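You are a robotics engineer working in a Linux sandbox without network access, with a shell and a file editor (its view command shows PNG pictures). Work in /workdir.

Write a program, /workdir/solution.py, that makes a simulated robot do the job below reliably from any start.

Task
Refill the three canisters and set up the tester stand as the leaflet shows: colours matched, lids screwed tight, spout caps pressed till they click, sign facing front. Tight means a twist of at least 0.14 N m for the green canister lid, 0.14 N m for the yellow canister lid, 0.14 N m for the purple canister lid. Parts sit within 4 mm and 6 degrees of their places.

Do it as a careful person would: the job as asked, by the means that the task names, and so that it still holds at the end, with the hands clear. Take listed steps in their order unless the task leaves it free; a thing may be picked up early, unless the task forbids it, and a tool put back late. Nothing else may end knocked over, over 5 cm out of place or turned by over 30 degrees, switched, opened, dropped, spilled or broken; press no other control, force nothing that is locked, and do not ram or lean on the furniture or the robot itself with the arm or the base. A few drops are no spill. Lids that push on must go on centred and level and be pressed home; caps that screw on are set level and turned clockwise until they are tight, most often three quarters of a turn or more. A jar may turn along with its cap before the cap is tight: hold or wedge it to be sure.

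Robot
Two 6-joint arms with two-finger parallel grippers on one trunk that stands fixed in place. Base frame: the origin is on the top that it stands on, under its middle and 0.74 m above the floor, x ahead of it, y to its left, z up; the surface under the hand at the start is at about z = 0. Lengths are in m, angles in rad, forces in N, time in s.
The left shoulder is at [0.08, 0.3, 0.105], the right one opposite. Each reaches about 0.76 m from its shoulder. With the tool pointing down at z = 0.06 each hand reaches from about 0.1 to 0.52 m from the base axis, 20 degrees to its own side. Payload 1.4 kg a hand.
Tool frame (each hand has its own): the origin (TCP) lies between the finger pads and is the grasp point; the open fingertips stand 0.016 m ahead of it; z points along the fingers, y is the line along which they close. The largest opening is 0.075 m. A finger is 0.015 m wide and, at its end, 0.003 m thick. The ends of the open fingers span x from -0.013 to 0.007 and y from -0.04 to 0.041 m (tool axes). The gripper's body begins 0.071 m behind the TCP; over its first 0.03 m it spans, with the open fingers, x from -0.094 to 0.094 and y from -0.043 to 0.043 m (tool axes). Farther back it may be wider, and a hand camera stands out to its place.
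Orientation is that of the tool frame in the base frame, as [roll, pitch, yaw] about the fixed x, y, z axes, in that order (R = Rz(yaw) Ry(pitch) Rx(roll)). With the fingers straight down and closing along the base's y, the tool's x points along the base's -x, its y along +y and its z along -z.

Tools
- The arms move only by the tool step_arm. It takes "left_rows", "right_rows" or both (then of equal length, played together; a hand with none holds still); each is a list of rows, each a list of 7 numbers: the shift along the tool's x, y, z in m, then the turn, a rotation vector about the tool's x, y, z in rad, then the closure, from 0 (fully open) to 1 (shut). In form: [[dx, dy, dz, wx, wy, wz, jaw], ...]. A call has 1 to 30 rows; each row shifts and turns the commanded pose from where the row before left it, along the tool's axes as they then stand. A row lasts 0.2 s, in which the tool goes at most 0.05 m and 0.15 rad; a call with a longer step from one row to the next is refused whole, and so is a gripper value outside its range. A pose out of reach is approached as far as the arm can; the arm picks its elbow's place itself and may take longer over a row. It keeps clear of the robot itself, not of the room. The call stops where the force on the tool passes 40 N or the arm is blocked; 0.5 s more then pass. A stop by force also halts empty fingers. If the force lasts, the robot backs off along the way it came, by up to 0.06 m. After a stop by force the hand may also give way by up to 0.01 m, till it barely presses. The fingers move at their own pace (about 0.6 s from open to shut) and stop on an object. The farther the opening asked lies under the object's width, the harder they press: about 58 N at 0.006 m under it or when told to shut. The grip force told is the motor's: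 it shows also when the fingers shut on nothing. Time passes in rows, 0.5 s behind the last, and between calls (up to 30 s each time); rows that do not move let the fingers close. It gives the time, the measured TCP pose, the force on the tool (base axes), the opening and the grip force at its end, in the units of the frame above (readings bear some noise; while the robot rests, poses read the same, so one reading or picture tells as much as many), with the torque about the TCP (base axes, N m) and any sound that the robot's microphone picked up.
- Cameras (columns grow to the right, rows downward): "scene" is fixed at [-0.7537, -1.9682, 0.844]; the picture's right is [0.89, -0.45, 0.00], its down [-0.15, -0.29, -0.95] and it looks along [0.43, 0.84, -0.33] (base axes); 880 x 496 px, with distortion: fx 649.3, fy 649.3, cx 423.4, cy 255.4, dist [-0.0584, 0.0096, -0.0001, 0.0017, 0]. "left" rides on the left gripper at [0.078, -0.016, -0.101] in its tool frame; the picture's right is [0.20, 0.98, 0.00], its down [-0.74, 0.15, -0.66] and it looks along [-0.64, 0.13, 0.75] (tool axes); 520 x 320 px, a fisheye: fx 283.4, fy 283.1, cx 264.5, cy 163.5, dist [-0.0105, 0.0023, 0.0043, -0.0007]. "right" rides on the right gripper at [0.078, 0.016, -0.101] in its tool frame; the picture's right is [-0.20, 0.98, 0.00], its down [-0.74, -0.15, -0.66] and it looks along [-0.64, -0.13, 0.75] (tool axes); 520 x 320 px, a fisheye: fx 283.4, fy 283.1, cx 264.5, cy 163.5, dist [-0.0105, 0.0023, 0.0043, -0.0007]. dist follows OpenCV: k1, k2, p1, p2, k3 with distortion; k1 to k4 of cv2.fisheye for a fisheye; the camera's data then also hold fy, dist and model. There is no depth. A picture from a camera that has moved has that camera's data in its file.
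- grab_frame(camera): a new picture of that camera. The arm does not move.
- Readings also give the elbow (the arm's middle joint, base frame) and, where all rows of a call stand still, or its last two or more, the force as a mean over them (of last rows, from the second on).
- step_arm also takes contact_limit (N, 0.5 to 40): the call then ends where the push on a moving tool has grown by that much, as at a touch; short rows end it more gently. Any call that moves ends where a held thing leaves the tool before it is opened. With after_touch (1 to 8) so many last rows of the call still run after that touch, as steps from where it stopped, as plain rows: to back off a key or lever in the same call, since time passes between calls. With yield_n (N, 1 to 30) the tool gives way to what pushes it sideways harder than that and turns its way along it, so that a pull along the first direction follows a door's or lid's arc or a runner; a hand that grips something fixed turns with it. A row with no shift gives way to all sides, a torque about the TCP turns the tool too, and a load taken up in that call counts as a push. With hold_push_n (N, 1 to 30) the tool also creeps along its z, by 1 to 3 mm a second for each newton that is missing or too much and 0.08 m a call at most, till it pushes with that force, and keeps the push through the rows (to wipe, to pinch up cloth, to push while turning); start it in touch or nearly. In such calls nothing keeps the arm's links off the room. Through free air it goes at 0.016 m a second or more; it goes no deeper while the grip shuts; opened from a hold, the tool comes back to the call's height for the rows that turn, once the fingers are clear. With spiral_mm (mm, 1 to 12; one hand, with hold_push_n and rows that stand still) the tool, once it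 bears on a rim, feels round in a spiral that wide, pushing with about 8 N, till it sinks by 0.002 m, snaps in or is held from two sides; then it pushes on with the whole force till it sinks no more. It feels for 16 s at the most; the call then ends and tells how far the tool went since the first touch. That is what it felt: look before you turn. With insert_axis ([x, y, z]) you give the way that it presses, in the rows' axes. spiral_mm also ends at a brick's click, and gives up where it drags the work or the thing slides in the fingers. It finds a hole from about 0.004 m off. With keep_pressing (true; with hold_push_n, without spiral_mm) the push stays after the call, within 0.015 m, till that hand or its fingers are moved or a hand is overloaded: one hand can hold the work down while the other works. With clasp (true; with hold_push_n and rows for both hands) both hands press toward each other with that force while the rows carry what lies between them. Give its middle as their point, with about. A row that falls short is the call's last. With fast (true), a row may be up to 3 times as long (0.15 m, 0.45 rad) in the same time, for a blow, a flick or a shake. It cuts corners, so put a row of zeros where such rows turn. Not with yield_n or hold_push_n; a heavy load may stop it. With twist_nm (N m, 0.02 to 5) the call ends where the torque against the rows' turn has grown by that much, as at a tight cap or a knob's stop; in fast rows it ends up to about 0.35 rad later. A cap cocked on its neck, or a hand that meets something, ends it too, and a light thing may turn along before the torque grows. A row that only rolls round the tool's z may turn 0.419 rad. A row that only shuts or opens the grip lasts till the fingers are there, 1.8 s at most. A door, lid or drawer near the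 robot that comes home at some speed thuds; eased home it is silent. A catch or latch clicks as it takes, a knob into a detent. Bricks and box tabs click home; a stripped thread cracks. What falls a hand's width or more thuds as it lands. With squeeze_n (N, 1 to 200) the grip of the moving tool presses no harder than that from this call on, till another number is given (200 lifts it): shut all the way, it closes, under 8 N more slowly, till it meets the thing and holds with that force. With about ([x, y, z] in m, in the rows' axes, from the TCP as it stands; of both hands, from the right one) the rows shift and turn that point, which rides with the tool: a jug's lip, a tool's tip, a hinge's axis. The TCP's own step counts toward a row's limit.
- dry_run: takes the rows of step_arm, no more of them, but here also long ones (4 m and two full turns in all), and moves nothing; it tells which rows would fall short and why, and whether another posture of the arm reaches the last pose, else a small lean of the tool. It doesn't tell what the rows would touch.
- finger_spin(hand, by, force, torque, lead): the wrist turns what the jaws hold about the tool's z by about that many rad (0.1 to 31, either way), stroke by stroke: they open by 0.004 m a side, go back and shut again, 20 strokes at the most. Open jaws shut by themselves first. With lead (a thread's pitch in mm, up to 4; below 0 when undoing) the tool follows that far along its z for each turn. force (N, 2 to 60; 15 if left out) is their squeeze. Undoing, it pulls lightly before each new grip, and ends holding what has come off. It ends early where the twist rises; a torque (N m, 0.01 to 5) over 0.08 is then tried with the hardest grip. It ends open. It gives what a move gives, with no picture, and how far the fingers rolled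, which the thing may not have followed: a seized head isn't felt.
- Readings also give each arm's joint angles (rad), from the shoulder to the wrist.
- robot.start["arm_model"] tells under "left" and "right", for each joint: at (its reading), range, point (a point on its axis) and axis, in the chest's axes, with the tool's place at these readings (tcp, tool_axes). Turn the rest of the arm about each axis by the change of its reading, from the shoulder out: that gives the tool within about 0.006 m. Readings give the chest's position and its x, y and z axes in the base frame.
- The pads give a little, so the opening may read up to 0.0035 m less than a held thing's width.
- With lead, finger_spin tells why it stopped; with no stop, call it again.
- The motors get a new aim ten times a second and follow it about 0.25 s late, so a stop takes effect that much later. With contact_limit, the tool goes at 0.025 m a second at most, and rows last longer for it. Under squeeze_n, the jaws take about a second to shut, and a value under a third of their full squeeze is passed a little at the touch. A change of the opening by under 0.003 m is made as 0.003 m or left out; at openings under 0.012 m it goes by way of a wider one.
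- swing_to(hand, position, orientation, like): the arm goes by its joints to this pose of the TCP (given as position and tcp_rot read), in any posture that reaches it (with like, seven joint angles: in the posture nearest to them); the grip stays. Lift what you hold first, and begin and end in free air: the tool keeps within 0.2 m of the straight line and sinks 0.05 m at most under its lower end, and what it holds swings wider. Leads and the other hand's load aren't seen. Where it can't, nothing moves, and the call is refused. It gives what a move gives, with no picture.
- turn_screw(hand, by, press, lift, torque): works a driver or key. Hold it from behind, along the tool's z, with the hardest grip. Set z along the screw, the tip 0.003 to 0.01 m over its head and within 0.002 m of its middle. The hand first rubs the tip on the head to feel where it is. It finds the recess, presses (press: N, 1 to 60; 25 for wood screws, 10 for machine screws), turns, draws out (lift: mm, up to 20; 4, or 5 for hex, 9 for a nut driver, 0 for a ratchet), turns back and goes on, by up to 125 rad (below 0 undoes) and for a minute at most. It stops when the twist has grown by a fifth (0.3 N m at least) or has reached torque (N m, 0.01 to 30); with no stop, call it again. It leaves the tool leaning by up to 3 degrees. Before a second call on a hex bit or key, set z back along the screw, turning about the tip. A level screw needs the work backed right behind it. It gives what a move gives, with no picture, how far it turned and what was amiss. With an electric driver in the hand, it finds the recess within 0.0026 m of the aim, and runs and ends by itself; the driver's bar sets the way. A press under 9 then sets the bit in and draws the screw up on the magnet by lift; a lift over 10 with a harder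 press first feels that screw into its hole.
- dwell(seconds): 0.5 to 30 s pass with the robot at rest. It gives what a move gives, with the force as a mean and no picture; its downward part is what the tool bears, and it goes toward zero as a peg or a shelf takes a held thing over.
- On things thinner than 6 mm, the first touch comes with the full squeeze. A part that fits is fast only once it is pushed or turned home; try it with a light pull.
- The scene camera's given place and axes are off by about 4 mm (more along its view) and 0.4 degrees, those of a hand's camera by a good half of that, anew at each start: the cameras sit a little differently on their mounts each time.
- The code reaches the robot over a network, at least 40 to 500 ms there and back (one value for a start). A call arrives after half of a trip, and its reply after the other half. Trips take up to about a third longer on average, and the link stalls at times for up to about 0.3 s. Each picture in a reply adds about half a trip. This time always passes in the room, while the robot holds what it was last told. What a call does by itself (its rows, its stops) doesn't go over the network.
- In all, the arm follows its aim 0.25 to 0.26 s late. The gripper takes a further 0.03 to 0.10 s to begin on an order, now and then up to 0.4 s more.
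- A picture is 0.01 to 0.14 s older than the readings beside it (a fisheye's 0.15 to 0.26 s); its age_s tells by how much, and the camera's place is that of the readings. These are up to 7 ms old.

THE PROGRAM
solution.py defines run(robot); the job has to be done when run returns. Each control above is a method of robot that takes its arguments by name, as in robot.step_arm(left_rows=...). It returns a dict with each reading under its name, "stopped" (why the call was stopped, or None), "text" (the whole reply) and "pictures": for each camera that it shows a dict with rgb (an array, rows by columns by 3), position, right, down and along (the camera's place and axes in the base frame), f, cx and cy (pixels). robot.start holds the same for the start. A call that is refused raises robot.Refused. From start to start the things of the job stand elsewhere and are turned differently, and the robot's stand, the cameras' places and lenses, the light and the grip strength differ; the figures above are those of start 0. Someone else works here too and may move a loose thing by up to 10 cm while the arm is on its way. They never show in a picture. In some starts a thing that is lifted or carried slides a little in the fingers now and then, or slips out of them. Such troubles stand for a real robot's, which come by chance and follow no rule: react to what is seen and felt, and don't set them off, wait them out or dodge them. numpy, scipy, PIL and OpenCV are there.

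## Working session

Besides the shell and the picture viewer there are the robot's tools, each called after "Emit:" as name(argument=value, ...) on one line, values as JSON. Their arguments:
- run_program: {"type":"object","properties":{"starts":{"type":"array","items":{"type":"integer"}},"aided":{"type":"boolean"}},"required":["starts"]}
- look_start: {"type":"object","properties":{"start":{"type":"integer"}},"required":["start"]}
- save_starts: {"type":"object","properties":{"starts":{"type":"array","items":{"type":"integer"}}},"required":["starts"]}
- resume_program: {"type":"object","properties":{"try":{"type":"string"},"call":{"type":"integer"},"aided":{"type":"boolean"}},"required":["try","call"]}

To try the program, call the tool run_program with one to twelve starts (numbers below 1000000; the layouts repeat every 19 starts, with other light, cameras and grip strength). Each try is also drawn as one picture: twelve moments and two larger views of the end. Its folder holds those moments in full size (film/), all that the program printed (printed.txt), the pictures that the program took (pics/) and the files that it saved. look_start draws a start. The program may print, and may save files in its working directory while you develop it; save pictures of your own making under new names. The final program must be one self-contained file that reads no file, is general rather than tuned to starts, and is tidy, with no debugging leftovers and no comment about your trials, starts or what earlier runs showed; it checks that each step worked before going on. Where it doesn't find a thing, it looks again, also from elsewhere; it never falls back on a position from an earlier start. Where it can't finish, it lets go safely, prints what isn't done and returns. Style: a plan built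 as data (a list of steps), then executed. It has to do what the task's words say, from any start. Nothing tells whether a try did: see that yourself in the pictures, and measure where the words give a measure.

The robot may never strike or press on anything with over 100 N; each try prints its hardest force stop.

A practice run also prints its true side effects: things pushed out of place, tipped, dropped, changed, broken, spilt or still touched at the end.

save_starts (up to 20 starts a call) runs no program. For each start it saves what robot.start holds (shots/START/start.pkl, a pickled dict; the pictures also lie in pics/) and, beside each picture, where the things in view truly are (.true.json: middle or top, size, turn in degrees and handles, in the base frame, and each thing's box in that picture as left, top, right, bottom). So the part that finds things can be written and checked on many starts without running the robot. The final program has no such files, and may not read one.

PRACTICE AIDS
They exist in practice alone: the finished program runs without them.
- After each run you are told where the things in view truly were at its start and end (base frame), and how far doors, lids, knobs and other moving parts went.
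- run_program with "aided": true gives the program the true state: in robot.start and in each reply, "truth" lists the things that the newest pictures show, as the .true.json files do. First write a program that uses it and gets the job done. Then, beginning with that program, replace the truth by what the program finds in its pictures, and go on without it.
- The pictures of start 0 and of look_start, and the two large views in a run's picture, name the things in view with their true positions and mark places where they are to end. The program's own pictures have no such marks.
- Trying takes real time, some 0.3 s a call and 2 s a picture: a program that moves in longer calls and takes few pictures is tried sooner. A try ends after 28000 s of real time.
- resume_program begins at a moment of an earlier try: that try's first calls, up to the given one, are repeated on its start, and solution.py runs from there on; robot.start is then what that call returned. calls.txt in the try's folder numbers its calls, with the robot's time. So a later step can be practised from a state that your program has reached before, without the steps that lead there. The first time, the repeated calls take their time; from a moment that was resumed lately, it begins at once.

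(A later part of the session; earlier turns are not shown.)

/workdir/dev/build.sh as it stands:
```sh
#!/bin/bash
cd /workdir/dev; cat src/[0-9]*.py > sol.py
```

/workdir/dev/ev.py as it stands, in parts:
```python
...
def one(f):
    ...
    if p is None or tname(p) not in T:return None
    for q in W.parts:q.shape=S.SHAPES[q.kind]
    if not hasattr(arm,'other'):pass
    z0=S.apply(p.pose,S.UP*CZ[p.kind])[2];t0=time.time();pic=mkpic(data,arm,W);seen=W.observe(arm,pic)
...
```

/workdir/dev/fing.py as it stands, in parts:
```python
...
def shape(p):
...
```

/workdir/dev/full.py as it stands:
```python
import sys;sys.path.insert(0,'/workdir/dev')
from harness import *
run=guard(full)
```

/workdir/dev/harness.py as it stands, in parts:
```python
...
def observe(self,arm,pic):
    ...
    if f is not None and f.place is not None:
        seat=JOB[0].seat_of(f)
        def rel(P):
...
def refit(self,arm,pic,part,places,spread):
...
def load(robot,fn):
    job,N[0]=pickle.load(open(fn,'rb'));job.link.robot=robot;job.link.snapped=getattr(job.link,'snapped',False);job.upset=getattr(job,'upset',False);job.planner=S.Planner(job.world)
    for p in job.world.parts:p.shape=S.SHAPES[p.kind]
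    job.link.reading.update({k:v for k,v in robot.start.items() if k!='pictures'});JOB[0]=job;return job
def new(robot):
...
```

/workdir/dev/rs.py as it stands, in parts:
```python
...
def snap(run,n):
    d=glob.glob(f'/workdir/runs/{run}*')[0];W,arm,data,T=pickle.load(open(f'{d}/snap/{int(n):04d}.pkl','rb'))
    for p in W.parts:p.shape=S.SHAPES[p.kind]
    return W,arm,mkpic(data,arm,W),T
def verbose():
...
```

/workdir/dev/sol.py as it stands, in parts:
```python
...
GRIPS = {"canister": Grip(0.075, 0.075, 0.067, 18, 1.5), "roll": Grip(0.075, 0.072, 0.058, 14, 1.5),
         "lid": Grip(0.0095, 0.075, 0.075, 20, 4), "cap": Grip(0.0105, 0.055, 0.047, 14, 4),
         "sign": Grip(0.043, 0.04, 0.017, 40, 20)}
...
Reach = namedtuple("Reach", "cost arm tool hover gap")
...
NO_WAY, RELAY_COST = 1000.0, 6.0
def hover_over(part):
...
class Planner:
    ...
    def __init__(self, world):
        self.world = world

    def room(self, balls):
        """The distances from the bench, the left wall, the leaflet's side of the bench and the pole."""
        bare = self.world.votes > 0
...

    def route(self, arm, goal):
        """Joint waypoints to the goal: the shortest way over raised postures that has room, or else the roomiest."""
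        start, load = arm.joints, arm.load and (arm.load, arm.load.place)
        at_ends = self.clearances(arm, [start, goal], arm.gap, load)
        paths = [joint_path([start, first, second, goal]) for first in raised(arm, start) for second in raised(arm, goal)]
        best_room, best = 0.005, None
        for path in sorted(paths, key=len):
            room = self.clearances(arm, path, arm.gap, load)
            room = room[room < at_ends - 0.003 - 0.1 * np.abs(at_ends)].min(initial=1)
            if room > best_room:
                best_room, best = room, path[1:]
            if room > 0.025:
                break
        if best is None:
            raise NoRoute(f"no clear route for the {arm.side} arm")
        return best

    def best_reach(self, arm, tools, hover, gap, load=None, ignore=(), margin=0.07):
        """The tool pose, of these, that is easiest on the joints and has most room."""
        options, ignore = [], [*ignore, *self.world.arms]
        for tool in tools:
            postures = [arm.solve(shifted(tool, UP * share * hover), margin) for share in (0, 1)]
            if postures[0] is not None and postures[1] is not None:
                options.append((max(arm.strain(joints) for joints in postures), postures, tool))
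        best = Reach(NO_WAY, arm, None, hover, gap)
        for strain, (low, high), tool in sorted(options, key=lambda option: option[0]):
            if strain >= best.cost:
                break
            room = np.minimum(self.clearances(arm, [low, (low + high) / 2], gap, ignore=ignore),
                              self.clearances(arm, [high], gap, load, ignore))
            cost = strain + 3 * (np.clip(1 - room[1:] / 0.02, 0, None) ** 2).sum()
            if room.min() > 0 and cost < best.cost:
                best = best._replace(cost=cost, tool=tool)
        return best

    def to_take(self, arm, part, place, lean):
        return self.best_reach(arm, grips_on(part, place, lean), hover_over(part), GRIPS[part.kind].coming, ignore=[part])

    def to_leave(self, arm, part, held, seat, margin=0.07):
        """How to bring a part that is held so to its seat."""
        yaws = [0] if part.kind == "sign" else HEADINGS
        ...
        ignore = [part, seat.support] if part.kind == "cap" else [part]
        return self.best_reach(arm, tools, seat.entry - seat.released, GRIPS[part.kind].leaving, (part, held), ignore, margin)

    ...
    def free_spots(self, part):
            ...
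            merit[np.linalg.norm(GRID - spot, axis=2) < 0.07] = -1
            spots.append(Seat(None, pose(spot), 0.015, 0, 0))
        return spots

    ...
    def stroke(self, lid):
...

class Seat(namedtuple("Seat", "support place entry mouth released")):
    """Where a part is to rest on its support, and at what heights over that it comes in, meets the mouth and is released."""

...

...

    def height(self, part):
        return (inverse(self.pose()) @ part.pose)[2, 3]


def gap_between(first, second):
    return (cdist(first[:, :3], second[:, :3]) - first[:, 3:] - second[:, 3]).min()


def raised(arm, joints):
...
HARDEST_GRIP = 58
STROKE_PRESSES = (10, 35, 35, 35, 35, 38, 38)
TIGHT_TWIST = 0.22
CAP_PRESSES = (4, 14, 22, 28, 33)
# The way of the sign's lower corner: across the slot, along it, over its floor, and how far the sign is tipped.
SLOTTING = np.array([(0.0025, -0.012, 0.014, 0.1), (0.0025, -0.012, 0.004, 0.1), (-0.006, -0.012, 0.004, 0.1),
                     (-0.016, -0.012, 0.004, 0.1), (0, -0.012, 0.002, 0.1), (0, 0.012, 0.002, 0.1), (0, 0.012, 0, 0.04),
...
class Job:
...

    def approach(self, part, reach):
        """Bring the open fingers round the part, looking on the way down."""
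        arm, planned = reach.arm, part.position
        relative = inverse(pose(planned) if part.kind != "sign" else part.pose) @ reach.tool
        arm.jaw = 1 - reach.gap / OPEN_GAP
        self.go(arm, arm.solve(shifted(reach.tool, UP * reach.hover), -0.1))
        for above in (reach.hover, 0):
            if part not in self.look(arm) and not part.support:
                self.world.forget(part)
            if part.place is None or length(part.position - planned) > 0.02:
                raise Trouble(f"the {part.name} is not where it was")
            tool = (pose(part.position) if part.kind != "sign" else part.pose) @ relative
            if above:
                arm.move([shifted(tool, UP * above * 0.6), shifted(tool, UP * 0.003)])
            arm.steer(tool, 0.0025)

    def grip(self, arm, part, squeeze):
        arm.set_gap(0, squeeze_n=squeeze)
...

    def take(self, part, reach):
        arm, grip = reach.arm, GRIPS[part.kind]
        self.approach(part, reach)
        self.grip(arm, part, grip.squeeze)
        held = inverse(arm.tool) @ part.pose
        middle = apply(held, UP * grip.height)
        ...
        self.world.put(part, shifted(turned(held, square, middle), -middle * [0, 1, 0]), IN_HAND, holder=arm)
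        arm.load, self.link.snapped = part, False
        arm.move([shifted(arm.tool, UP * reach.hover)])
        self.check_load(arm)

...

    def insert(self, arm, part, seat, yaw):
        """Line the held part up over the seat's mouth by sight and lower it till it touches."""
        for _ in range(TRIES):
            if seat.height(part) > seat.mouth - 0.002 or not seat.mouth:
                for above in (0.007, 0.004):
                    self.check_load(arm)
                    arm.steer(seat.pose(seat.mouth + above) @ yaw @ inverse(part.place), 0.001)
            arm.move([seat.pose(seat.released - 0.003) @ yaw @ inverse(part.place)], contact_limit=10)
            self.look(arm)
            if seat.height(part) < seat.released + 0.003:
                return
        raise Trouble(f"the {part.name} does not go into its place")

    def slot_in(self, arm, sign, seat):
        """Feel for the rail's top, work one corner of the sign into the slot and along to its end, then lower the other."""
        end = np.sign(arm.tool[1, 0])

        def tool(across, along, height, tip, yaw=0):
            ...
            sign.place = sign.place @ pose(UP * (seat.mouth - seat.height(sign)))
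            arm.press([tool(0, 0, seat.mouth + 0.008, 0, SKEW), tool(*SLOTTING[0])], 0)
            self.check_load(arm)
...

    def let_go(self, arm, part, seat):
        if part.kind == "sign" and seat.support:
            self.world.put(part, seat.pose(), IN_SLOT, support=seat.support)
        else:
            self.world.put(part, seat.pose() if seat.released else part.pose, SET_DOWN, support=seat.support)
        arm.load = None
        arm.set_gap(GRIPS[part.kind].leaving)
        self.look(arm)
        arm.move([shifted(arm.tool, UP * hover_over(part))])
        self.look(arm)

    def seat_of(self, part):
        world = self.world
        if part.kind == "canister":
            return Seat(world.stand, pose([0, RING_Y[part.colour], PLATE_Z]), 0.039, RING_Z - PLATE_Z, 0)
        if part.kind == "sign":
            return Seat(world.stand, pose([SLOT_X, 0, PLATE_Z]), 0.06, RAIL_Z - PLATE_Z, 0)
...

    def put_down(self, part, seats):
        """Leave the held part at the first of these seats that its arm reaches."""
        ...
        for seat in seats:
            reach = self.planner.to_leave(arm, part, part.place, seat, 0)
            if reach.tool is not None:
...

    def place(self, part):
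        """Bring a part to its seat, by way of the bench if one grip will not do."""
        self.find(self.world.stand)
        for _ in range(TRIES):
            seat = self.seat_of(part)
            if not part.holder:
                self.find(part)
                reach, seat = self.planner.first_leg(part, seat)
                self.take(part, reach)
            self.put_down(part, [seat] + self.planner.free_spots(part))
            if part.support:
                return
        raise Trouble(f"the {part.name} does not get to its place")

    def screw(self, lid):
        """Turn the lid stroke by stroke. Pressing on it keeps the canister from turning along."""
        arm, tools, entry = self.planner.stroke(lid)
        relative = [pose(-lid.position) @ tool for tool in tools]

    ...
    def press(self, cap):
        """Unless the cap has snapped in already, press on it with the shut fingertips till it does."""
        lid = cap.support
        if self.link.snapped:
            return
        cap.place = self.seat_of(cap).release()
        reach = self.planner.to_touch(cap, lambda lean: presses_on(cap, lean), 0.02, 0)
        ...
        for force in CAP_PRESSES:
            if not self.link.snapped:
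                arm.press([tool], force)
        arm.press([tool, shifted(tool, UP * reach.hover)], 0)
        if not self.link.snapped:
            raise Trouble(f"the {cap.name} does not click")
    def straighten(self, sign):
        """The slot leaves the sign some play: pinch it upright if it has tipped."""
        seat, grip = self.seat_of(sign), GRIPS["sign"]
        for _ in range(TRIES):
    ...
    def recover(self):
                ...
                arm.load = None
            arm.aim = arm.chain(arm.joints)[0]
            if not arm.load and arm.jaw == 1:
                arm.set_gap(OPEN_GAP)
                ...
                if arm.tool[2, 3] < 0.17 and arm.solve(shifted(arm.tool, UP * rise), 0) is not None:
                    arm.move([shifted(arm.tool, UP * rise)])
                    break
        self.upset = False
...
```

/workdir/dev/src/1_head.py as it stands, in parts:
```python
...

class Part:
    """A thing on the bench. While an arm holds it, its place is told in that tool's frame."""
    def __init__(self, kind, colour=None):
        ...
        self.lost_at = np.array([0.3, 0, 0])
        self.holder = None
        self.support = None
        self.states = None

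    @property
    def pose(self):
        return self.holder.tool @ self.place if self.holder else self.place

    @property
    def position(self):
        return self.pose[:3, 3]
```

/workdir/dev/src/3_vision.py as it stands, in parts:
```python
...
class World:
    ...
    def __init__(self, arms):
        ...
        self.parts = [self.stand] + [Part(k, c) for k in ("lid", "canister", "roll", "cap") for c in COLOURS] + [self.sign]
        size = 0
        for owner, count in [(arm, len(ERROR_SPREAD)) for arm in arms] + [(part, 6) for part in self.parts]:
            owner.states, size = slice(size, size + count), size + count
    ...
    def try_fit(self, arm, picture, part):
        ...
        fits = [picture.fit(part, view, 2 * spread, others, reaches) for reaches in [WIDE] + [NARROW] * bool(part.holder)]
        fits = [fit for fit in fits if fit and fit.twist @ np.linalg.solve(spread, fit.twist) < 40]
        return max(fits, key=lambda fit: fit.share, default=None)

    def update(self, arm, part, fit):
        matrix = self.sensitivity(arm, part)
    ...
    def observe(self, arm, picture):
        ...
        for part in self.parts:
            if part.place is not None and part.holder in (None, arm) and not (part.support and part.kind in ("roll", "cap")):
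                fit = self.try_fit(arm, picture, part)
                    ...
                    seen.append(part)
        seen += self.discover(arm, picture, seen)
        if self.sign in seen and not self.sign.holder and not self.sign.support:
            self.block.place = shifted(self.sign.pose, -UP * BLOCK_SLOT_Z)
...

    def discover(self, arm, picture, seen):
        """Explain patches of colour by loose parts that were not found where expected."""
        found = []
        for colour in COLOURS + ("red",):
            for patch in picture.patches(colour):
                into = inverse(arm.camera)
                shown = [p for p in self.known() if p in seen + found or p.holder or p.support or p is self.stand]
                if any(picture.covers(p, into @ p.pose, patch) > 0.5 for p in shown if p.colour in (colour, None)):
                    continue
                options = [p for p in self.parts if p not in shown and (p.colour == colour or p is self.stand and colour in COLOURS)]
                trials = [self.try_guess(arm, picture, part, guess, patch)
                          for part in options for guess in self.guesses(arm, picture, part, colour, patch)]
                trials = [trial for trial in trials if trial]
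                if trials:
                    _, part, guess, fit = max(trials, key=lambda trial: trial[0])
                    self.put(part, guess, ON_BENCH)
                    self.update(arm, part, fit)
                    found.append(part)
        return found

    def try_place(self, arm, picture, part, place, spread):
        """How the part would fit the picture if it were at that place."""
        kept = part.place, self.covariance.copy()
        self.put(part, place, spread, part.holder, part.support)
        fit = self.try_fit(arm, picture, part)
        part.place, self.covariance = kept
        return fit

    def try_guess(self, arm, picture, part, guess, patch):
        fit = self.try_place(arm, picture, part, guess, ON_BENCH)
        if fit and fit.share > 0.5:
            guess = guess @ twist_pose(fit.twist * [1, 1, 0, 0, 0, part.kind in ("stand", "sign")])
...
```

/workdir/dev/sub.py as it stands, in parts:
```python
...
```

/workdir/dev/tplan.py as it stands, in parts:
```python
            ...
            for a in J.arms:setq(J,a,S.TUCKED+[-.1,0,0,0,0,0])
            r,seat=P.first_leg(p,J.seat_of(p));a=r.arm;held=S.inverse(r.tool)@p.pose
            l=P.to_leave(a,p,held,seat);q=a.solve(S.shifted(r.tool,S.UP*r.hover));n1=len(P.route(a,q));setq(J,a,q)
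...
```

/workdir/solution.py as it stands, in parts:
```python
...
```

View /workdir/pics/a.png

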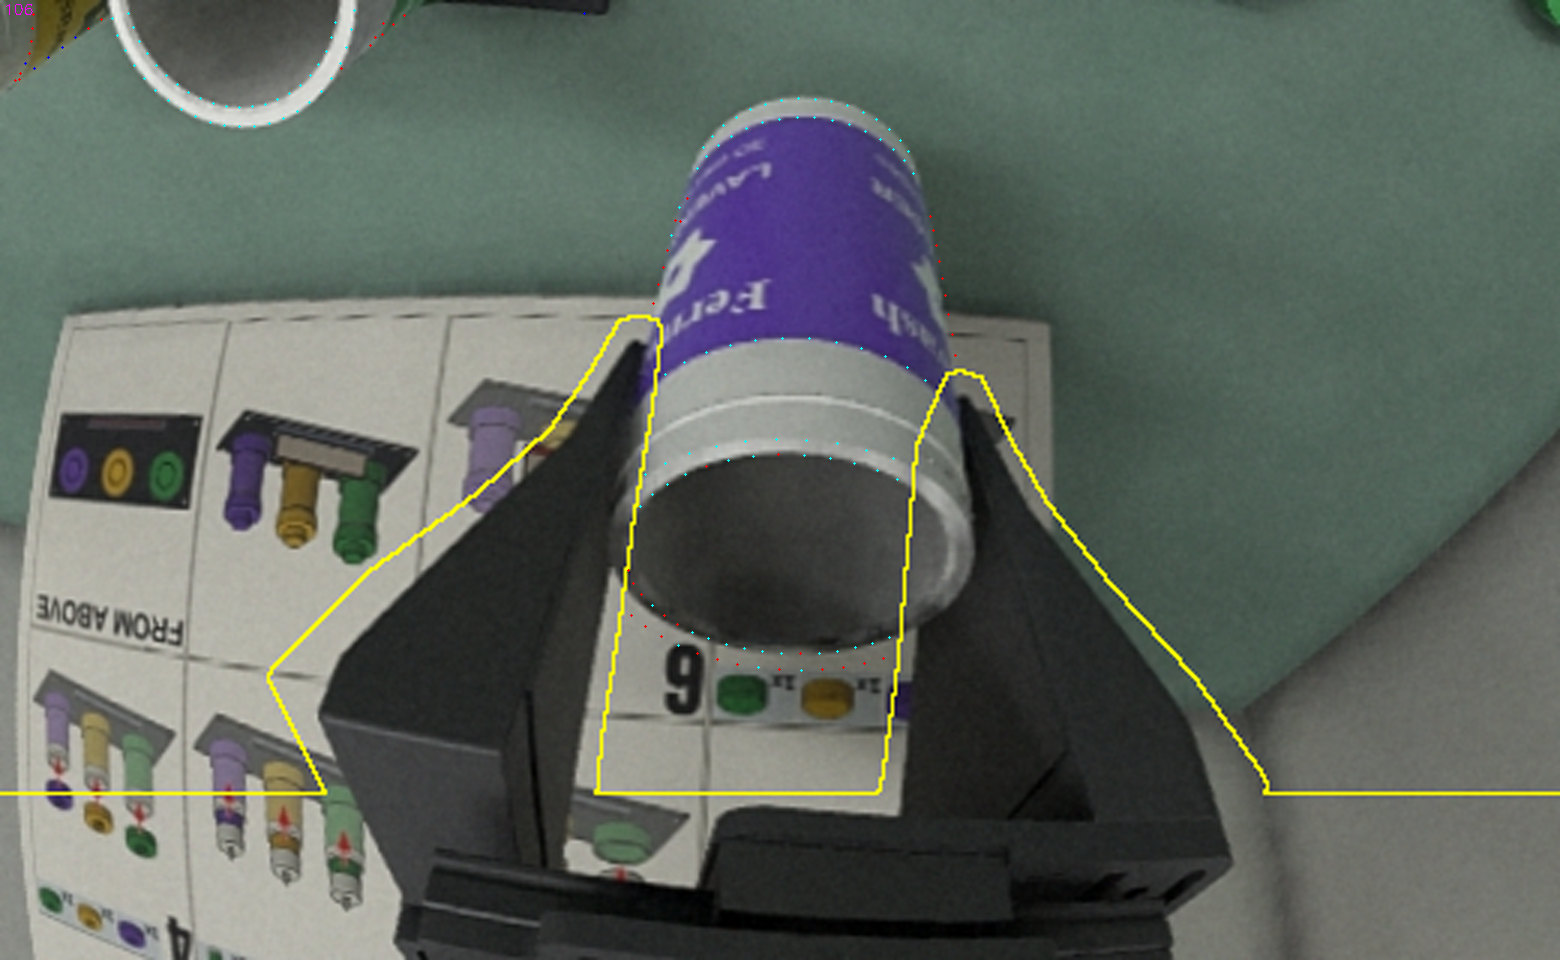

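```bash
cd /workdir/dev && python3 - <<'E'
from sub import *
between(V,"        fits = [fit for fit in fits if fit and","    def update(",'''        rated = [(fit, fit.twist @ np.linalg.solve(spread, fit.twist)) for fit in fits if fit]
        fit, surprise = max(rated, key=lambda pair: pair[0].share - 0.01 * pair[1], default=(None, 0))
        return fit if surprise < 40 else None

''')
# --- planner
between(P,"    def route(self","    def to_take(",'''    def route(self, arm, goal):
        """Joint waypoints to the goal by way of raised postures, short and with room to spare."""
        start, load = arm.joints, arm.load and (arm.load, arm.load.place)
        at_ends = self.clearances(arm, [start, goal], arm.gap, load)
        ways = [(joint_path([start, *corners, goal]), corners) for corners in itertools.product(raised(arm, start), raised(arm, goal))]
        best_cost, best = NO_WAY, None
        for path, corners in sorted(ways, key=lambda way: len(way[0])):
            cost = 0.02 * len(path)
            if cost < best_cost:
                cost += crowding(self.clearances(arm, joint_path(corners), arm.gap, load), 0.03)
            if cost < best_cost:
                room = self.clearances(arm, path, arm.gap, load)
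                room = room[room < at_ends - 0.003 - 0.1 * np.abs(at_ends)]
                cost += 3 * crowding(room, 0.025)
                if cost < best_cost and room.min(initial=1) > 0.005:
                    best_cost, best = cost, path[1:]
        if best is None:
            raise NoRoute(f"no clear route for the {arm.side} arm")
        return best

    def best_reach(self, arm, tools, hover, gap, load=None, ignore=(), strict=True):
        """The tool pose, of these, that is easiest on the joints, has most room and is unlike those tried before."""
        options, ignore = [], [*ignore, *self.world.arms]
        for tool in tools:
            postures = [arm.solve(shifted(tool, UP * share * hover), 0.07 * strict) for share in (0, 1)]
            if postures[0] is not None and postures[1] is not None:
                repeats = sum(length((tool - old)[:3] * [1, 1, 1, 20]) < 0.7 for old in self.tried)
                options.append((max(arm.strain(joints) for joints in postures) + repeats, postures, tool))
        best = Reach(NO_WAY, arm, None, hover, gap)
        for strain, (low, high), tool in sorted(options, key=lambda option: option[0]):
            if strain >= best.cost:
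                break
            room = np.minimum(self.clearances(arm, [low, (low + high) / 2], gap, ignore=ignore),
                              self.clearances(arm, [high], gap, load, ignore))
            cost = strain + 3 * crowding(room[1:], 0.02)
            if room.min() > (0 if strict else -0.004) and cost < best.cost:
                best = best._replace(cost=cost, tool=tool)
        return best

''')
sub(P,'''        self.world = world

    def room''','''        self.world = world
        self.tried = []

    def room''')
sub(P,"def to_leave(self, arm, part, held, seat, margin=0.07):","def to_leave(self, arm, part, held, seat, strict=True):")
sub(P,"(part, held), ignore, margin)","(part, held), ignore, strict)")
sub(P,"Seat(None, pose(spot), 0.015, 0, 0)","Seat(None, pose(spot), 0.03, 0.018, 0)")
sub(P,'''def gap_between(first''','''def crowding(clearances, wanted):
    return (np.clip(1 - clearances / wanted, 0, None) ** 2).sum()


def gap_between(first''')
sub(P,'''        return (inverse(self.pose()) @ part.pose)[2, 3]
''','''        return (inverse(self.pose()) @ part.pose)[2, 3]

    def has_taken(self, part):
        """Whether the part is so far into the mouth that it may be released."""
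        x, y, z = (inverse(self.release()) @ part.pose)[:3, 3]
        return np.hypot(x, y) < 0.006 and z < max(0.003, 0.35 * (self.mouth - self.released))
''')
# --- job
between(J,"    def approach(self","    def grip(",'''    def approach(self, part, reach):
        """Bring the open fingers round the part, looking on the way down."""
        arm, planned = reach.arm, part.position
        relative = inverse(pose(planned) if part.kind != "sign" else part.pose) @ reach.tool
        arm.jaw = 1 - reach.gap / OPEN_GAP
        self.go(arm, arm.solve(shifted(reach.tool, UP * reach.hover), -0.1))
        for above in (reach.hover, 0):
            if part not in self.look(arm) and above and not part.support:
                self.world.forget(part)
            if part.place is None or length(part.position - planned) > 0.02:
                raise Trouble(f"the {part.name} is not where it was")
            tool = (pose(part.position) if part.kind != "sign" else part.pose) @ relative
            if above:
                arm.move([shifted(tool, UP * above * 0.6), shifted(tool, UP * 0.003)])
            arm.steer(tool, 0.0025)

''')
sub(J,'''        self.approach(part, reach)
        self.grip(arm, part, grip.squeeze)
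''','''        self.planner.tried.append(reach.tool)
        self.approach(part, reach)
        self.grip(arm, part, grip.squeeze)
''')
between(J,"    def insert(self","    def slot_in(",'''    def insert(self, arm, part, seat, yaw):
        """Line the held part up over the seat's mouth by sight and lower it till it touches."""
        def tool(height):
            return seat.pose(height) @ yaw @ inverse(part.place)

        for _ in range(TRIES):
            for above in (0.007, 0.004):
                self.check_load(arm)
                arm.steer(tool(seat.mouth + above), 0.001)
            arm.move([tool(seat.released - 0.003)], contact_limit=10)
            self.look(arm)
            if seat.has_taken(part):
                return
            arm.press([tool(seat.entry)], 0)
        raise Trouble(f"the {part.name} does not go into its place")

''')
between(J,"            arm.press([tool(0, 0, seat.mouth + 0.008, 0, SKEW), tool(*SLOTTING[0])], 0)","    def let_go(",'''            arm.press([tool(0, 0, seat.mouth + 0.008, 0, SKEW), shifted(tool(*SLOTTING[0]), UP * 0.01)], 0)
            for above in (0.004, 0):
                self.check_load(arm)
                arm.steer(shifted(tool(*SLOTTING[0]), UP * above), 0.001)
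            arm.move([tool(*row) for leg in zip(SLOTTING, SLOTTING[1:]) for row in np.linspace(*leg, 4)[1:]])
            self.check_load(arm)
            if seat.has_taken(sign) and abs((inverse(seat.pose()) @ sign.pose)[0, 3]) < 0.003:
                return
            arm.press([shifted(arm.tool, UP * 0.02)], 0)
        raise Trouble("the sign does not go into its slot")

''')
between(J,"SLOTTING = np","SKEW,",'''SLOTTING = np.array([(0.003, -0.012, 0.013, 0.1), (0.003, -0.012, 0.003, 0.1), (-0.007, -0.012, 0.003, 0.1),
                     (-0.018, -0.012, 0.003, 0.1), (0, -0.012, 0.002, 0.1), (0, 0.012, 0.002, 0.1), (0, 0.012, 0, 0.04),
                     (0, 0.012, -0.002, -0.02), (0, 0, -0.005, -0.02), (0, 0, -0.003, 0)])
''')
sub(J,"self.planner.to_leave(arm, part, part.place, seat, 0)","self.planner.to_leave(arm, part, part.place, seat, strict=False)")
sub(J,'''            arm.aim = arm.chain(arm.joints)[0]
''','')
sub(J,"                    arm.move([shifted(arm.tool, UP * rise)])\n                    break","                    arm.press([shifted(arm.tool, UP * rise)], 0)\n                    break")
sub(J,"STROKE_PRESSES = (10, 35, 35, 35, 35, 38, 38)","STROKE_PRESSES = (10, 35, 35, 35, 35, 35, 35)")
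E
./build.sh; for r in 3 6 18; do grep -B1 "^== \(place .*lid\|place .*cap\|press\|screw\|straighten\|place .*sign\)" ../runs/025_start$r/trace.txt | grep -v "^--" | cut -c1-170; done
```

```text
#166 look r d0.4/0.02 [ sta ylid plid gcan ycan pcan pcap] seat[ 0.1 -0.1 -0.1] tilt[0. 0.] true[0.335, -0.164, 0.061] tilt0
== place ['green lid'] after call 166 t=280
#190 look l d0.7/0.01 [ sta glid ylid plid ycan rsig] seat[ 0.3 -0. -0.5] tilt[-0.3 0.2] true[0.336, 0.025, 0.109] tilt0
== screw ['green lid'] after call 190 t=315
#247 look l d1.1/0.24 [ sta glid ylid plid rsig] seat[ 0.1 0.6 -5.4] tilt[-0.3 -0. ] true[0.336, 0.025, 0.104] tilt0
== place ['yellow lid'] after call 247 t=409
#267 look l d1.6/0.47 [ sta glid ylid pcan rsig] seat[0.5 0. 0.2] tilt[0.2 0.1] true[0.336, -0.07, 0.109] tilt0
== screw ['yellow lid'] after call 267 t=438
#324 look r d0.4/0.22 [ sta glid ylid plid rsig] seat[ 0.4 1.4 -5.3] tilt[0.2 0.1] true[0.337, -0.07, 0.104] tilt0
== place ['purple lid'] after call 324 t=538
#368 look r d0.6/0.31 [ sta ylid plid gcap ycap pcap] seat[-0.3 -0.3 -0.3] tilt[ 0.2 -0.3] true[0.335, -0.165, 0.109] tilt0
== screw ['purple lid'] after call 368 t=614
#427 look r d0.3/0.06 [ sta glid ylid plid gcap rsig] seat[ 1.2 -0.3 -5.3] tilt[-0.1 -0.5] true[0.337, -0.165, 0.104] tilt0
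== place ['green cap'] after call 427 t=722
#458 look r d0.1/0.05 [ sta glid ylid plid rsig] seat[-0. 0. 0.] tilt[-0. -0.] true[0.337, 0.025, 0.118] tilt0
== press ['green cap'] after call 458 t=769
#467 te/attempt/press/press 2 l p[326.7 23.1 160.1] F[ 0. -1. 1.] M[0.01, 0.01, -0.02] g0.4/0.0 
== place ['yellow cap'] after call 467 t=788
#489 look r d0.2/0.02 [ sta glid ylid plid] seat[ 0. 0. -0.] tilt[0. 0.] true[0.337, -0.07, 0.118] tilt0
== press ['yellow cap'] after call 489 t=821
#499 te/attempt/press/press 2 r p[327.8 -69.2 158. ] F[-2. -1. -3.] M[0.06, 0.0, -0.01] g0.0/10.6 
== place ['purple cap'] after call 499 t=833
#520 look r d0.3/0.05 [ sta glid ylid plid] seat[-0. -0. -0.] tilt[ 0. -0.] true[0.336, -0.166, 0.118] tilt0
== press ['purple cap'] after call 520 t=861
#530 te/attempt/press/press 3 r p[ 329.9 -165.7 155.2] F[-1. -0. -2.] M[0.03, -0.05, -0.02] g0.0/8.3 
== place ['sign'] after call 530 t=875
#553 look r d0.5/0.07 [ sta ylid plid rsig] seat[ 0. -0.  0.2] tilt[0.3 0. ] true[0.27, -0.071, 0.029] tilt0
== straighten ['sign'] after call 553 t=908
#204 look l d0.4/0.07 [ycan pcan ycap pcap] seat[ 0. -0. -0.] tilt[ 0. -0.] true[0.337, -0.014, 0.061] tilt0
== place ['green lid'] after call 204 t=328
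#233 look l d0.7/0.03 [ sta glid ylid plid ycan] seat[-0.8 1. -0.7] tilt[0.2 0. ] true[0.335, 0.176, 0.109] tilt0
== screw ['green lid'] after call 233 t=365
#292 look l d0.4/0.13 [ sta glid ylid plid rsig] seat[-0.  0.1 -6. ] tilt[-0.2 -0.2] true[0.335, 0.174, 0.104] tilt0
== place ['yellow lid'] after call 292 t=456
#311 look l d0.3/0.12 [ sta glid ylid rsig] seat[ 0.2 -0.7 0.1] tilt[0.1 0.2] true[0.335, 0.08, 0.109] tilt0
== screw ['yellow lid'] after call 311 t=481
#371 look l d1.8/0.36 [ sta glid ylid plid pcan rsig] seat[-0.1 0.6 -5.5] tilt[ 0.1 -0.2] true[0.336, 0.08, 0.104] tilt0
== place ['purple lid'] after call 371 t=572
#400 look l d0.5/0.07 [ sta ylid plid ycap pcap] seat[ 0.1 0.1 -0.3] tilt[-0.3 -0.1] true[0.335, -0.015, 0.109] tilt0
== screw ['purple lid'] after call 400 t=610
#460 look l d0.5/0.05 [ sta glid ylid plid ycap] seat[ 1.4 0.8 -5.4] tilt[ 0. -0.2] true[0.337, -0.015, 0.104] tilt0
== place ['green cap'] after call 460 t=701
#482 look l d0.4/0.04 [ sta glid ylid plid] seat[ 0. 0. -0.] tilt[-0. -0.] true[0.335, 0.174, 0.118] tilt0
== press ['green cap'] after call 482 t=733
#491 te/attempt/press/press 2 l p[338.8 172.1 158.9] F[-1. 2. -2.] M[-0.07, -0.02, -0.01] g0.0/3.5 
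== place ['yellow cap'] after call 491 t=742
#518 look l d0.3/0.05 [ sta glid ylid plid rsig] seat[-0. 0. 0.] tilt[0. 0.] true[0.337, 0.08, 0.118] tilt0
== press ['yellow cap'] after call 518 t=776
#530 te/attempt/press/press 3 l p[340.9 77.1 160. ] F[-3. 2. -3.] M[-0.03, 0.03, -0.03] g0.0/10.1 
== place ['purple cap'] after call 530 t=794
#552 look r d0.5/0.12 [ sta plid] seat[ 0. -0. -0.] tilt[-0. -0.] true[0.337, -0.015, 0.118] tilt0
== press ['purple cap'] after call 552 t=823
#563 te/attempt/press/press 4 l p[337.3 -20. 159.1] F[-1. -0. -0.] M[-0.03, 0.0, -0.02] g0.0/10.5 
== place ['sign'] after call 563 t=842
#587 look l d0.2/0.09 [ sta glid ylid rsig] seat[-0.4 -0.  0.2] tilt[-4.3 -0. ] true[0.268, 0.081, 0.029] tilt6
== straighten ['sign'] after call 587 t=875
#211 look l d0.4/0.11 [ycan pcan ycap pcap] seat[-0.1 -0. -0.1] tilt[ 0. -0.] true[0.337, 0.034, 0.061] tilt0
== place ['green lid'] after call 211 t=346
#232 look l d0.4/0.12 [ sta glid plid ycan] seat[-0.6 -0. -0.3] tilt[ 0.2 -0.2] true[0.335, 0.225, 0.109] tilt0
== screw ['green lid'] after call 232 t=373
#291 look l d0.5/0.07 [ sta glid ylid plid rsig] seat[ 0.2 -0.1 -5.4] tilt[ 0.1 -0.3] true[0.336, 0.224, 0.104] tilt0
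== place ['yellow lid'] after call 291 t=468
#310 look l d0.3/0.06 [ sta glid ylid rsig] seat[-0.4 0.4 -0.1] tilt[0.1 0.1] true[0.336, 0.13, 0.109] tilt0
== screw ['yellow lid'] after call 310 t=494
#364 look l d2.1/0.48 [ sta glid ylid plid pcan] seat[ 0.9 0.5 -5.7] tilt[-0.2 0.1] true[0.336, 0.131, 0.104] tilt0
== place ['purple lid'] after call 364 t=578
#383 look l d0.8/0.22 [ sta ylid plid ycap pcap] seat[-0.7 0.4 -0.6] tilt[-0.4 -0.2] true[0.335, 0.036, 0.109] tilt0
== screw ['purple lid'] after call 383 t=607
#438 look l d0.4/0.14 [ sta glid ylid plid] seat[-0.6 1.4 -5.6] tilt[-0.3 -0.2] true[0.336, 0.036, 0.104] tilt0
== place ['green cap'] after call 438 t=693
#457 look l d0.2/0.10 [ sta glid ylid] seat[-0. 0. -0.] tilt[-0. -0.] true[0.336, 0.224, 0.118] tilt0
== press ['green cap'] after call 457 t=722
#466 te/attempt/press/press 2 l p[339.1 220.7 155.8] F[-4. 2. -3.] M[0.02, -0.04, -0.03] g0.0/0.5 head pan, tilt: [0.099, 1.033]
== place ['yellow cap'] after call 466 t=734
#489 look l d0.6/0.08 [ sta glid ylid rsig] seat[ 0. 0. -0.] tilt[-0. 0.] true[0.337, 0.131, 0.118] tilt0
== press ['yellow cap'] after call 489 t=765
#498 te/attempt/press/press 2 l p[339.2 126. 158.2] F[-2. 1. -1.] M[-0.06, -0.03, -0.01] g0.0/1.3 head pan, tilt: [0.099, 1.033]
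== place ['purple cap'] after call 498 t=776
#520 look r d0.2/0.05 [ sta glid ylid plid rsig] seat[-0. -0.1 0. ] tilt[-0. 0.] true[0.336, 0.036, 0.118] tilt0
== press ['purple cap'] after call 520 t=806
#530 te/attempt/press/press 3 l p[339.9 32.6 160.6] F[-1. -0. 0.] M[-0.01, -0.08, 0.03] g0.0/1.0 head pan, tilt: [0.099, 1.033]
== place ['sign'] after call 530 t=824
#553 look l d0.4/0.08 [ sta glid ylid rsig] seat[ 0.1 0.2 -0. ] tilt[ 0.2 -0. ] true[0.271, 0.13, 0.029] tilt1
== straighten ['sign'] after call 553 t=854
```

```bash
cd /workdir && grep -l "left the tool" runs/*/*.txt; for f in $(grep -l "left the tool" runs/*/trace.txt); do echo $f; grep -B6 -A4 "left the tool" $f | cut -c1-220 | head -24; done; grep -h REFIT runs/*/trace.txt | sort | uniq -c | sort -rn | head -30
```

```text
runs/011_start5/trace.txt
runs/015_start5/trace.txt
runs/011_start5/trace.txt
#163 place/take/go/travel 23 r p[ 403.4 -263.9 149.3] F[-3. -1. 0.] M[0.03, -0.07, -0.03] g72.2/0.1 
#164 look r d1.7/0.85 [ sta prol gcap ycap pcap] true[0.401, -0.269, 0.051] tilt0
#165 place/take/move 2 r p[ 398.9 -267.  88.5] F[1. 0. 2.] M[0.01, 0.01, -0.03] g72.2/0.0 
#166 place/take/steer/move 1 r p[ 398.5 -265.6  81.2] F[1. 0. 2.] M[-0.01, 0.1, 0.06] g72.2/0.1 
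#167 look r d2.1/0.46 [ sta prol gcap ycap pcap] true[0.401, -0.269, 0.051] tilt0
#168 place/take/set_gap 1 {'squeeze_n': 14} r p[ 399.6 -265.9  82.8] F[0. 0. 2.] M[0.02, 0.02, 0.01] g43.3/15.0 
#169 place/take/move 2 r p[ 399.8 -265.  133.6] F[-2. -0. -1.] M[-0.02, 0.04, -0.01] g26.1/0.0 stopped in row 2 (right hand): the held thing left the tool; the commanded pose is now the measured one
#170 look r d0.1/0.02 [ sta pcap] held[-1.4 0.  7.6] true[0.397, -0.271, 0.051] tilt0
#171 place/bring/go/travel 24 r p[ 97. -68.  99.4] F[1. 0. 0.] M[-0.02, -0.01, 0.05] g0.0/7.6 
#172 look r d1.1/0.29 [ylid gcap ycap pcap rsig] held[-1.4 0.  7.6] true[0.397, -0.271, 0.051] tilt0
#173 place/bring/steer/move 1 r p[ 86.4 -71.9 88.6] F[0. 2. 1.] M[-0.02, 0.01, 0.04] g0.0/8.1 
runs/015_start5/trace.txt
#436 steer/move 1 l p[326.6 126.8 109.6] F[ 0. 0. -1.] M[-0.02, -0.01, -0.01] g74.9/0.0 
#437 steer/move 1 l p[327.1 126.9 111.6] F[ 2. -0. 0.] M[-0.02, 0.04, -0.04] g74.9/0.0 
#438 set_gap 1 {'squeeze_n': 45} l p[326.9 126.6 112.7] F[ 0. -1. 0.] M[-0.03, 0.01, 0.0] g60.5/41.9 
#439 2 l p[331.8 129.6 107.3] F[-12. -0. 25.] M[0.15, 0.56, 0.2] g60.8/42.1 
#440 4 l p[335. 129.9 105.8] F[-12.  2. 24.] M[0.16, 0.4, 0.32] g60.8/43.4 
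#441 4 l p[342.1 127.2 106.8] F[-11.  2. 24.] M[0.1, 0.35, 0.31] g60.8/43.2 
#442 4 l p[404.5 111.5 59.4] F[ 2. -1. 0.] M[0.06, 0.01, 0.05] g0.0/0.0 stopped in row 4 (left hand): the held thing left the tool; the commanded pose is now the measured one
W stop stopped in row 4 (left hand): the held thing left the tool; the commanded pose is now the measured one
W 28 10 [-19.31   0.32 -11.85   2.    23.95   2.27] [11.53  0.01  0.55  0.1   0.45  0.  ] 24.7 glid z0.104 y176.0 t1 | gcan z0.056 y-12.0 t1 // glid z0.104 y34.0 t0 | gcan z0.056 y-157.0 t0
#444 glide 15 l p[348.7 114.2 111.8] F[ 6. -3. 0.] M[-0.05, -0.02, 0.11] g0.0/0.1 
#445 set_gap 1 l p[366.1 87.4 122.4] F[ 6. -6. 0.] M[-0.07, 0.1, 0.07] g74.1/0.1 
#446 move 1 l p[335.9 122.3 143.2] F[-1. 1. -1.] M[-0.07, -0.04, -0.05] g74.9/0.3 
     11    REFIT sign False
      2    REFIT green roll False
```

```bash
cd /workdir/dev && python3 - <<'E'
from sub import *
s=open('src/'+P).read()
i=s.index('class Seat(');j=s.index('def crowding(')
seat=s[i:j];open('src/'+P,'w').write(s[:i]+s[j:])
sub(H,'class Part:',seat+'class Part:')
sub(H,"        self.holder = None\n        self.support = None\n","        self.seat = None\n        self.holder = None\n        self.support = None\n")
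sub(V,'''        size = 0
        for owner''','''        self.sign.seat = Seat(self.stand, pose([SLOT_X, 0, PLATE_Z]), 0.06, RAIL_Z - PLATE_Z, 0)
        for colour in COLOURS:
            canister, roll, lid, cap = (self.part(kind, colour) for kind in ("canister", "roll", "lid", "cap"))
            canister.seat = Seat(self.stand, pose([0, RING_Y[colour], PLATE_Z]), 0.039, RING_Z - PLATE_Z, 0)
            roll.seat = Seat(canister, pose(UP * 0.004), 0.111, 0.096, 0.036)
            lid.seat = Seat(canister, pose(UP * 0.0915), 0.0235, 0.0085, 0)
            cap.seat = Seat(lid, pose(UP * 0.017), 0.021, 0.006, 0.001)
        size = 0
        for owner''')
between(J,"    def seat_of(self","    def put_down(","")
s=open('src/'+J).read().replace("self.seat_of(part)","part.seat").replace("self.seat_of(cap)","cap.seat").replace("self.seat_of(sign)","sign.seat");open('src/'+J,'w').write(s)
E
sed -i 's/JOB\[0\].seat_of(f)/f.seat/' harness.py; sed -i 's/J.seat_of(p)/p.seat/g' tplan.py; grep -n seat_of *.py | grep -v ^sol; cat dbg.py | head -40
```

```text
t2.py:6:            p=W.part(kind,c);seat=J.seat_of(p);p.place=S.shifted(seat.pose(),-S.UP*.005*(kind=='lid'));p.support=seat.support
t2.py:7:    p=W.sign;up=S.pose(J.seat_of(p).pose()[:3,3])
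t3.py:10:    J=ck(run);W=J.world;P=J.planner;arm=[a for a in J.arms if a.load][0];p=arm.load;seat=J.seat_of(p);print(run,arm.side,hl(arm.tool),p.name)
tscrew.py:18:            p=W.part(kind,c);seat=J.seat_of(p);p.place=seat.pose();p.support=seat.support
tsign.py:6:            p=W.part(kind,c);seat=J.seat_of(p);p.place=S.shifted(seat.pose(),-S.UP*.005*(kind=='lid'));p.support=seat.support
tsign.py:7:    p=W.sign;seat=J.seat_of(p);o=[]
import pickle,cv2,numpy as np,time
import sol as S
from sheet import sheet
np.set_printoptions(precision=4,suppress=True,linewidth=170)
class FakeRobot:
    class Refused(Exception):pass
    def __init__(s,start):s.start=start
def draw(W,arm,pic,seen,sc=1.5):
    im=pic.data['rgb'].copy();e=cv2.morphologyEx(pic.blocked.astype(np.uint8),cv2.MORPH_GRADIENT,np.ones((2,2)))>0;im[e]=(255,255,0)
    im=cv2.resize(im,None,fx=sc,fy=sc,interpolation=cv2.INTER_CUBIC)
    for p in W.parts:
        if p.place is None or p.holder not in(None,arm):continue
        v=S.inverse(arm.camera)@p.pose;o=pic.outline(p,v,W.in_the_way(arm,p,v))
        if not len(o.pixels):continue
        d,ok=pic.find_edges(o,2)
        for u,k,e in zip(o.pixels,ok,d):cv2.circle(im,tuple(np.round((u+.5)*sc-.5).astype(int).tolist()),1,((0,255,255) if p in seen else (0,0,255)) if k and abs(e)<.8 else (255,0,0),-1)
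    return im
def tname(p): return {'canister':f'{p.colour} wipes canister','roll':f'{p.colour} banded wipes roll','lid':f'{p.colour} canister lid','cap':f'{p.colour} spout cap','sign':'tester sign'}.get(p.kind)
```

```bash
cd /workdir/dev && python3 - <<'E'
from sub import *
between(J,"    def let_go(self","    def put_down(",'''    def let_go(self, arm, part, seat):
        """Open the fingers, rise, and see that the part has stayed."""
        if part.kind == "sign" and seat.support:
            self.world.put(part, seat.pose(), IN_SLOT, support=seat.support)
        else:
            self.world.put(part, seat.pose() if seat.released else part.pose, SET_DOWN, support=seat.support)
        arm.load = None
        arm.set_gap(GRIPS[part.kind].leaving)
        self.look(arm)
        arm.move([shifted(arm.tool, UP * hover_over(part))])
        if part not in self.look(arm) and not part.hidden:
            self.world.forget(part)
        elif not seat.has_taken(part):
            part.support = None

''')
between(J,"    def place(self","    def screw(",'''    def place(self, part):
        """Bring a part to its seat, by way of the bench if one grip will not do."""
        self.find(self.world.stand)
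        for _ in range(TRIES):
            self.find(part)
            if part.support:
                return
            seat = part.seat
            if not part.holder:
                reach, seat = self.planner.first_leg(part, seat)
                self.take(part, reach)
            self.put_down(part, [seat] + self.planner.free_spots(part))
        raise Trouble(f"the {part.name} does not get to its place")

''')
sub(H,'''    @property
    def position(self):''','''    @property
    def hidden(self):
        """A roll in its canister and a cap on its lid show no outline of their own."""
        return bool(self.support) and self.kind in ("roll", "cap")

    @property
    def position(self):''')
sub(V,'''and not (part.support and part.kind in ("roll", "cap")):''','''and not part.hidden:''')
sub(J,'''        arm, tools, entry = self.planner.stroke(lid)
''','''        self.place(lid)
        arm, tools, entry = self.planner.stroke(lid)
''')
sub(J,'''                self.look(arm)
                return
        raise Trouble(f"the {lid.name} does not get tight")''','''                if lid not in self.look(arm) or lid.seat.height(lid) > -SCREWED_DOWN:
                    raise Trouble(f"the {lid.name} is hard to turn but not down")
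                return
        raise Trouble(f"the {lid.name} does not get tight")''')
sub(J,"TIGHT_TWIST = 0.22\n","TIGHT_TWIST, SCREWED_DOWN = 0.22, 0.004\n")
sub(J,'''        lid = cap.support
        if self.link.snapped:
            return
''','''        self.place(cap)
        lid = cap.support
        if self.link.snapped:
            return
''')
sub(J,'''        if not self.link.snapped:
            raise Trouble(f"the {cap.name} does not click")''','''        if not self.link.snapped:
            if not self.world.is_capped(arm, self.photograph(arm), lid):
                self.world.forget(cap)
            raise Trouble(f"the {cap.name} does not click")''')
sub(J,'''        for _ in range(TRIES):
            if lean_of(''','''        for _ in range(TRIES):
            self.place(sign)
            if lean_of(''')
between(V,"    def discover(self","    def try_place(",'''    def discover(self, arm, picture, seen):
        """Explain patches of colour by loose parts that were not found where expected."""
        found = []
        for colour in COLOURS + ("red",):
            for patch in picture.patches(colour):
                into = inverse(arm.camera)
                shown = [p for p in self.known() if p in seen + found or p.holder or p.support or p is self.stand]
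                if any(picture.covers(p, into @ p.pose, patch) > 0.5 for p in shown if p.colour in (colour, None)):
                    continue
                options = [p for p in self.parts if p not in shown and (p.colour == colour or p is self.stand and colour in COLOURS)]
                trials = [self.try_guess(arm, picture, part, guess, patch)
                          for part in options for guess in self.guesses(arm, picture, part, colour, patch)]
                trials = [trial for trial in trials if trial]
                if trials:
                    _, part, guess, fit = max(trials, key=lambda trial: trial[0])
                    self.put(part, guess, ON_BENCH)
                    self.update(arm, part, fit)
                    found.append(part)
        return found

    def find_seated(self, arm, picture):
        """Lost parts that the picture shows at their seats."""
        found = []
        for part in self.parts:
            if part.place is None and part.kind in ("canister", "lid", "sign") and part.seat.support.place is not None:
                if self.refit(arm, picture, part, [part.seat.pose()], SET_DOWN):
                    part.support = part.seat.support if part.seat.has_taken(part) else None
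                    found.append(part)
        return found

''')
sub(V,"        seen += self.discover(arm, picture, seen)\n","        seen += self.find_seated(arm, picture)\n        seen += self.discover(arm, picture, seen)\n")
sub(V,'''            if part.place is None and part.kind in ("canister", "lid", "sign") and part.seat.support.place is not None:''','''            if part.place is None and part.handled and part.kind in ("canister", "lid", "sign"):''')
sub(H,"        self.seat = None\n","        self.seat = None\n        self.handled = False\n")
sub(J,"        arm.load, self.link.snapped = part, False\n","        arm.load, part.handled, self.link.snapped = part, True, False\n")
E
python3 - <<'E'
s=open('/workdir/dev/harness.py').read()
s=s.replace("    for p in job.world.parts:p.shape=S.SHAPES[p.kind]\n","    upgrade(job.world)\n")
open('/workdir/dev/harness.py','w').write(s)
s=open('/workdir/dev/dbg.py').read()
s+='''
def upgrade(W):
    fresh=S.World(W.arms)
    for p,q in zip(W.parts,fresh.parts):
        p.shape=S.SHAPES[p.kind];p.seat=q.seat and q.seat._replace(support=W.parts[fresh.parts.index(q.seat.support)])
        for k,v in q.__dict__.items():p.__dict__.setdefault(k,v)
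'''
open('/workdir/dev/dbg.py','w').write(s)
s=open('/workdir/dev/rs.py').read()
s=s.replace("    for p in W.parts:p.shape=S.SHAPES[p.kind]\n","    upgrade(W)\n")
open('/workdir/dev/rs.py','w').write(s)
s=open('/workdir/dev/ev.py').read()
s=s.replace("    for q in W.parts:q.shape=S.SHAPES[q.kind]\n","    upgrade(W)\n")
open('/workdir/dev/ev.py','w').write(s)
E
./build.sh; cat > tcap.py <<'E'
from rs import *
for d in sorted(glob.glob('/workdir/runs/025*')):
    L=open(d+'/trace.txt').read().split('\n');st=None;out=[]
    for k,l in zip(L,L[1:]):
        if l.startswith('=='):st=l.split("'")[1] if "'" in l else '',l.split()[1]
        if ' look ' in l and st and (st[1]=='press' or st[1]=='screw' and 'screw/move' in k):
            W,arm,pic,T=snap(d.split('/')[-1],l.split()[0][1:]);W.observe(arm,pic);lid=W.part('lid',st[0].split()[0])
            hole=[[x,y,lid.shape.height] for x in np.linspace(-.005,.005,5) for y in np.linspace(-.005,.005,5)]
            px=pic.project(S.apply(S.inverse(arm.camera)@lid.pose,hole));out.append(f"{st[1][0]}{st[0][0]}{(pic.shade_at(np.array([lid.colour]),px[None])>.7).mean():.2f}")
    print(d[-8:],*out)
E
python3 tcap.py; time python3 tplan.py 2 7 9 | cut -c1-170
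```

```text
_start11 sg0.32 sy0.64
_start18 sg0.24 sy0.44 sp0.44 pg1.00 pg1.00 py1.00 py1.00 pp1.00 pp1.00
5_start2
5_start3 sg0.20 sy0.48 sp0.32 pg1.00 pg1.00 py1.00 py1.00 pp1.00 pp1.00
5_start4 sg0.24 sy0.40
5_start6 sg0.24 sy0.44 sp0.64 pg1.00 pg1.00 py1.00 py1.00 pp1.00 pp0.56
5_start7 sg0.32 sy0.40 sp0.36 pg1.00 pg1.00 py1.00 py1.00 pp1.00 pp1.00
5_start8 sg0.32 sy0.60
layout 2
   cani l  -29/ 20> -59 c0.7 12/17 | l  -14/ 29> -59 c1.0 11/24 | r   45/ 20>   0 c0.7 21/24
   roll r  -59/ 20>  45 c1.9 15/28 | r  -59/ 20>  30 c1.9 18/24 | r  -29/ 20>   0 c2.7 13/14
   lid l  -14/  0> -44 c0.0 12/9 RELAY | r   75/ 10>  45 c2.1 26/14 | r   75/  0> -30 c1.6 22/20 | r -180/-10> 105 c2.9 29/23
   cap r  -14/ 10>  45 c1.3 12/23 | r  -29/  0> -44 c0.9 13/20 | r  -45/  0> -29 c0.8 18/17
   sign l -117/ 29> -90 c15.5 27/12
   t 10.0
layout 7
   cani l   45/ 20>  29 c0.8 21/23 | l   59/ 38>   0 c1.2 21/28 | l   29/ 10> -15 c0.5 15/20
   roll l -135/ 20>  29 c2.4 29/36 | l  -59/ 20>  15 c1.9 18/19 | l  -14/ 20> -14 c1.9 16/14
   lid l   59/ 10>  29 c2.4 25/21 | l   59/  0>  29 c1.5 16/16 | l   59/  0>   0 c1.5 19/26
   cap l  -59/  0>  90 c0.9 17/26 | l  -14/  0>  45 c0.8 16/16 | l   14/  0>  29 c1.0 26/21
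   sign l   91/  9>  90 c10.3 15/17
   t 10.9
layout 9
   cani l   45/ 10> -30 c0.4 10/18 | l   14/ 10> -45 c0.4 12/25 | l    0/ 20> -59 c0.7 10/19
   roll r   14/ 38>  59 c2.6 11/20 | r   29/ 29>  44 c2.3 12/13 | r   59/ 20>  45 c1.9 16/14
   lid l   14/  0>-105 c1.7 13/20 | l    0/ 10> -45 c2.1 12/20 | l   14/  0> -60 c1.0 15/36 RELAY | r   59/  0> -59 c1.9 20/20
   cap l -180/-20>-150 c3.3 33/22 | l  -75/ 20> -45 c2.1 27/15 | r  -59/ 10>  45 c1.3 15/27
   sign r   79/ 10>  90 c9.9 22/9
   t 11.3
real	0m32.710s
user	0m32.322s
sys	0m0.165s
```

```bash
cd /workdir && cp dev/full.py solution.py
```

```text
(no output)
```

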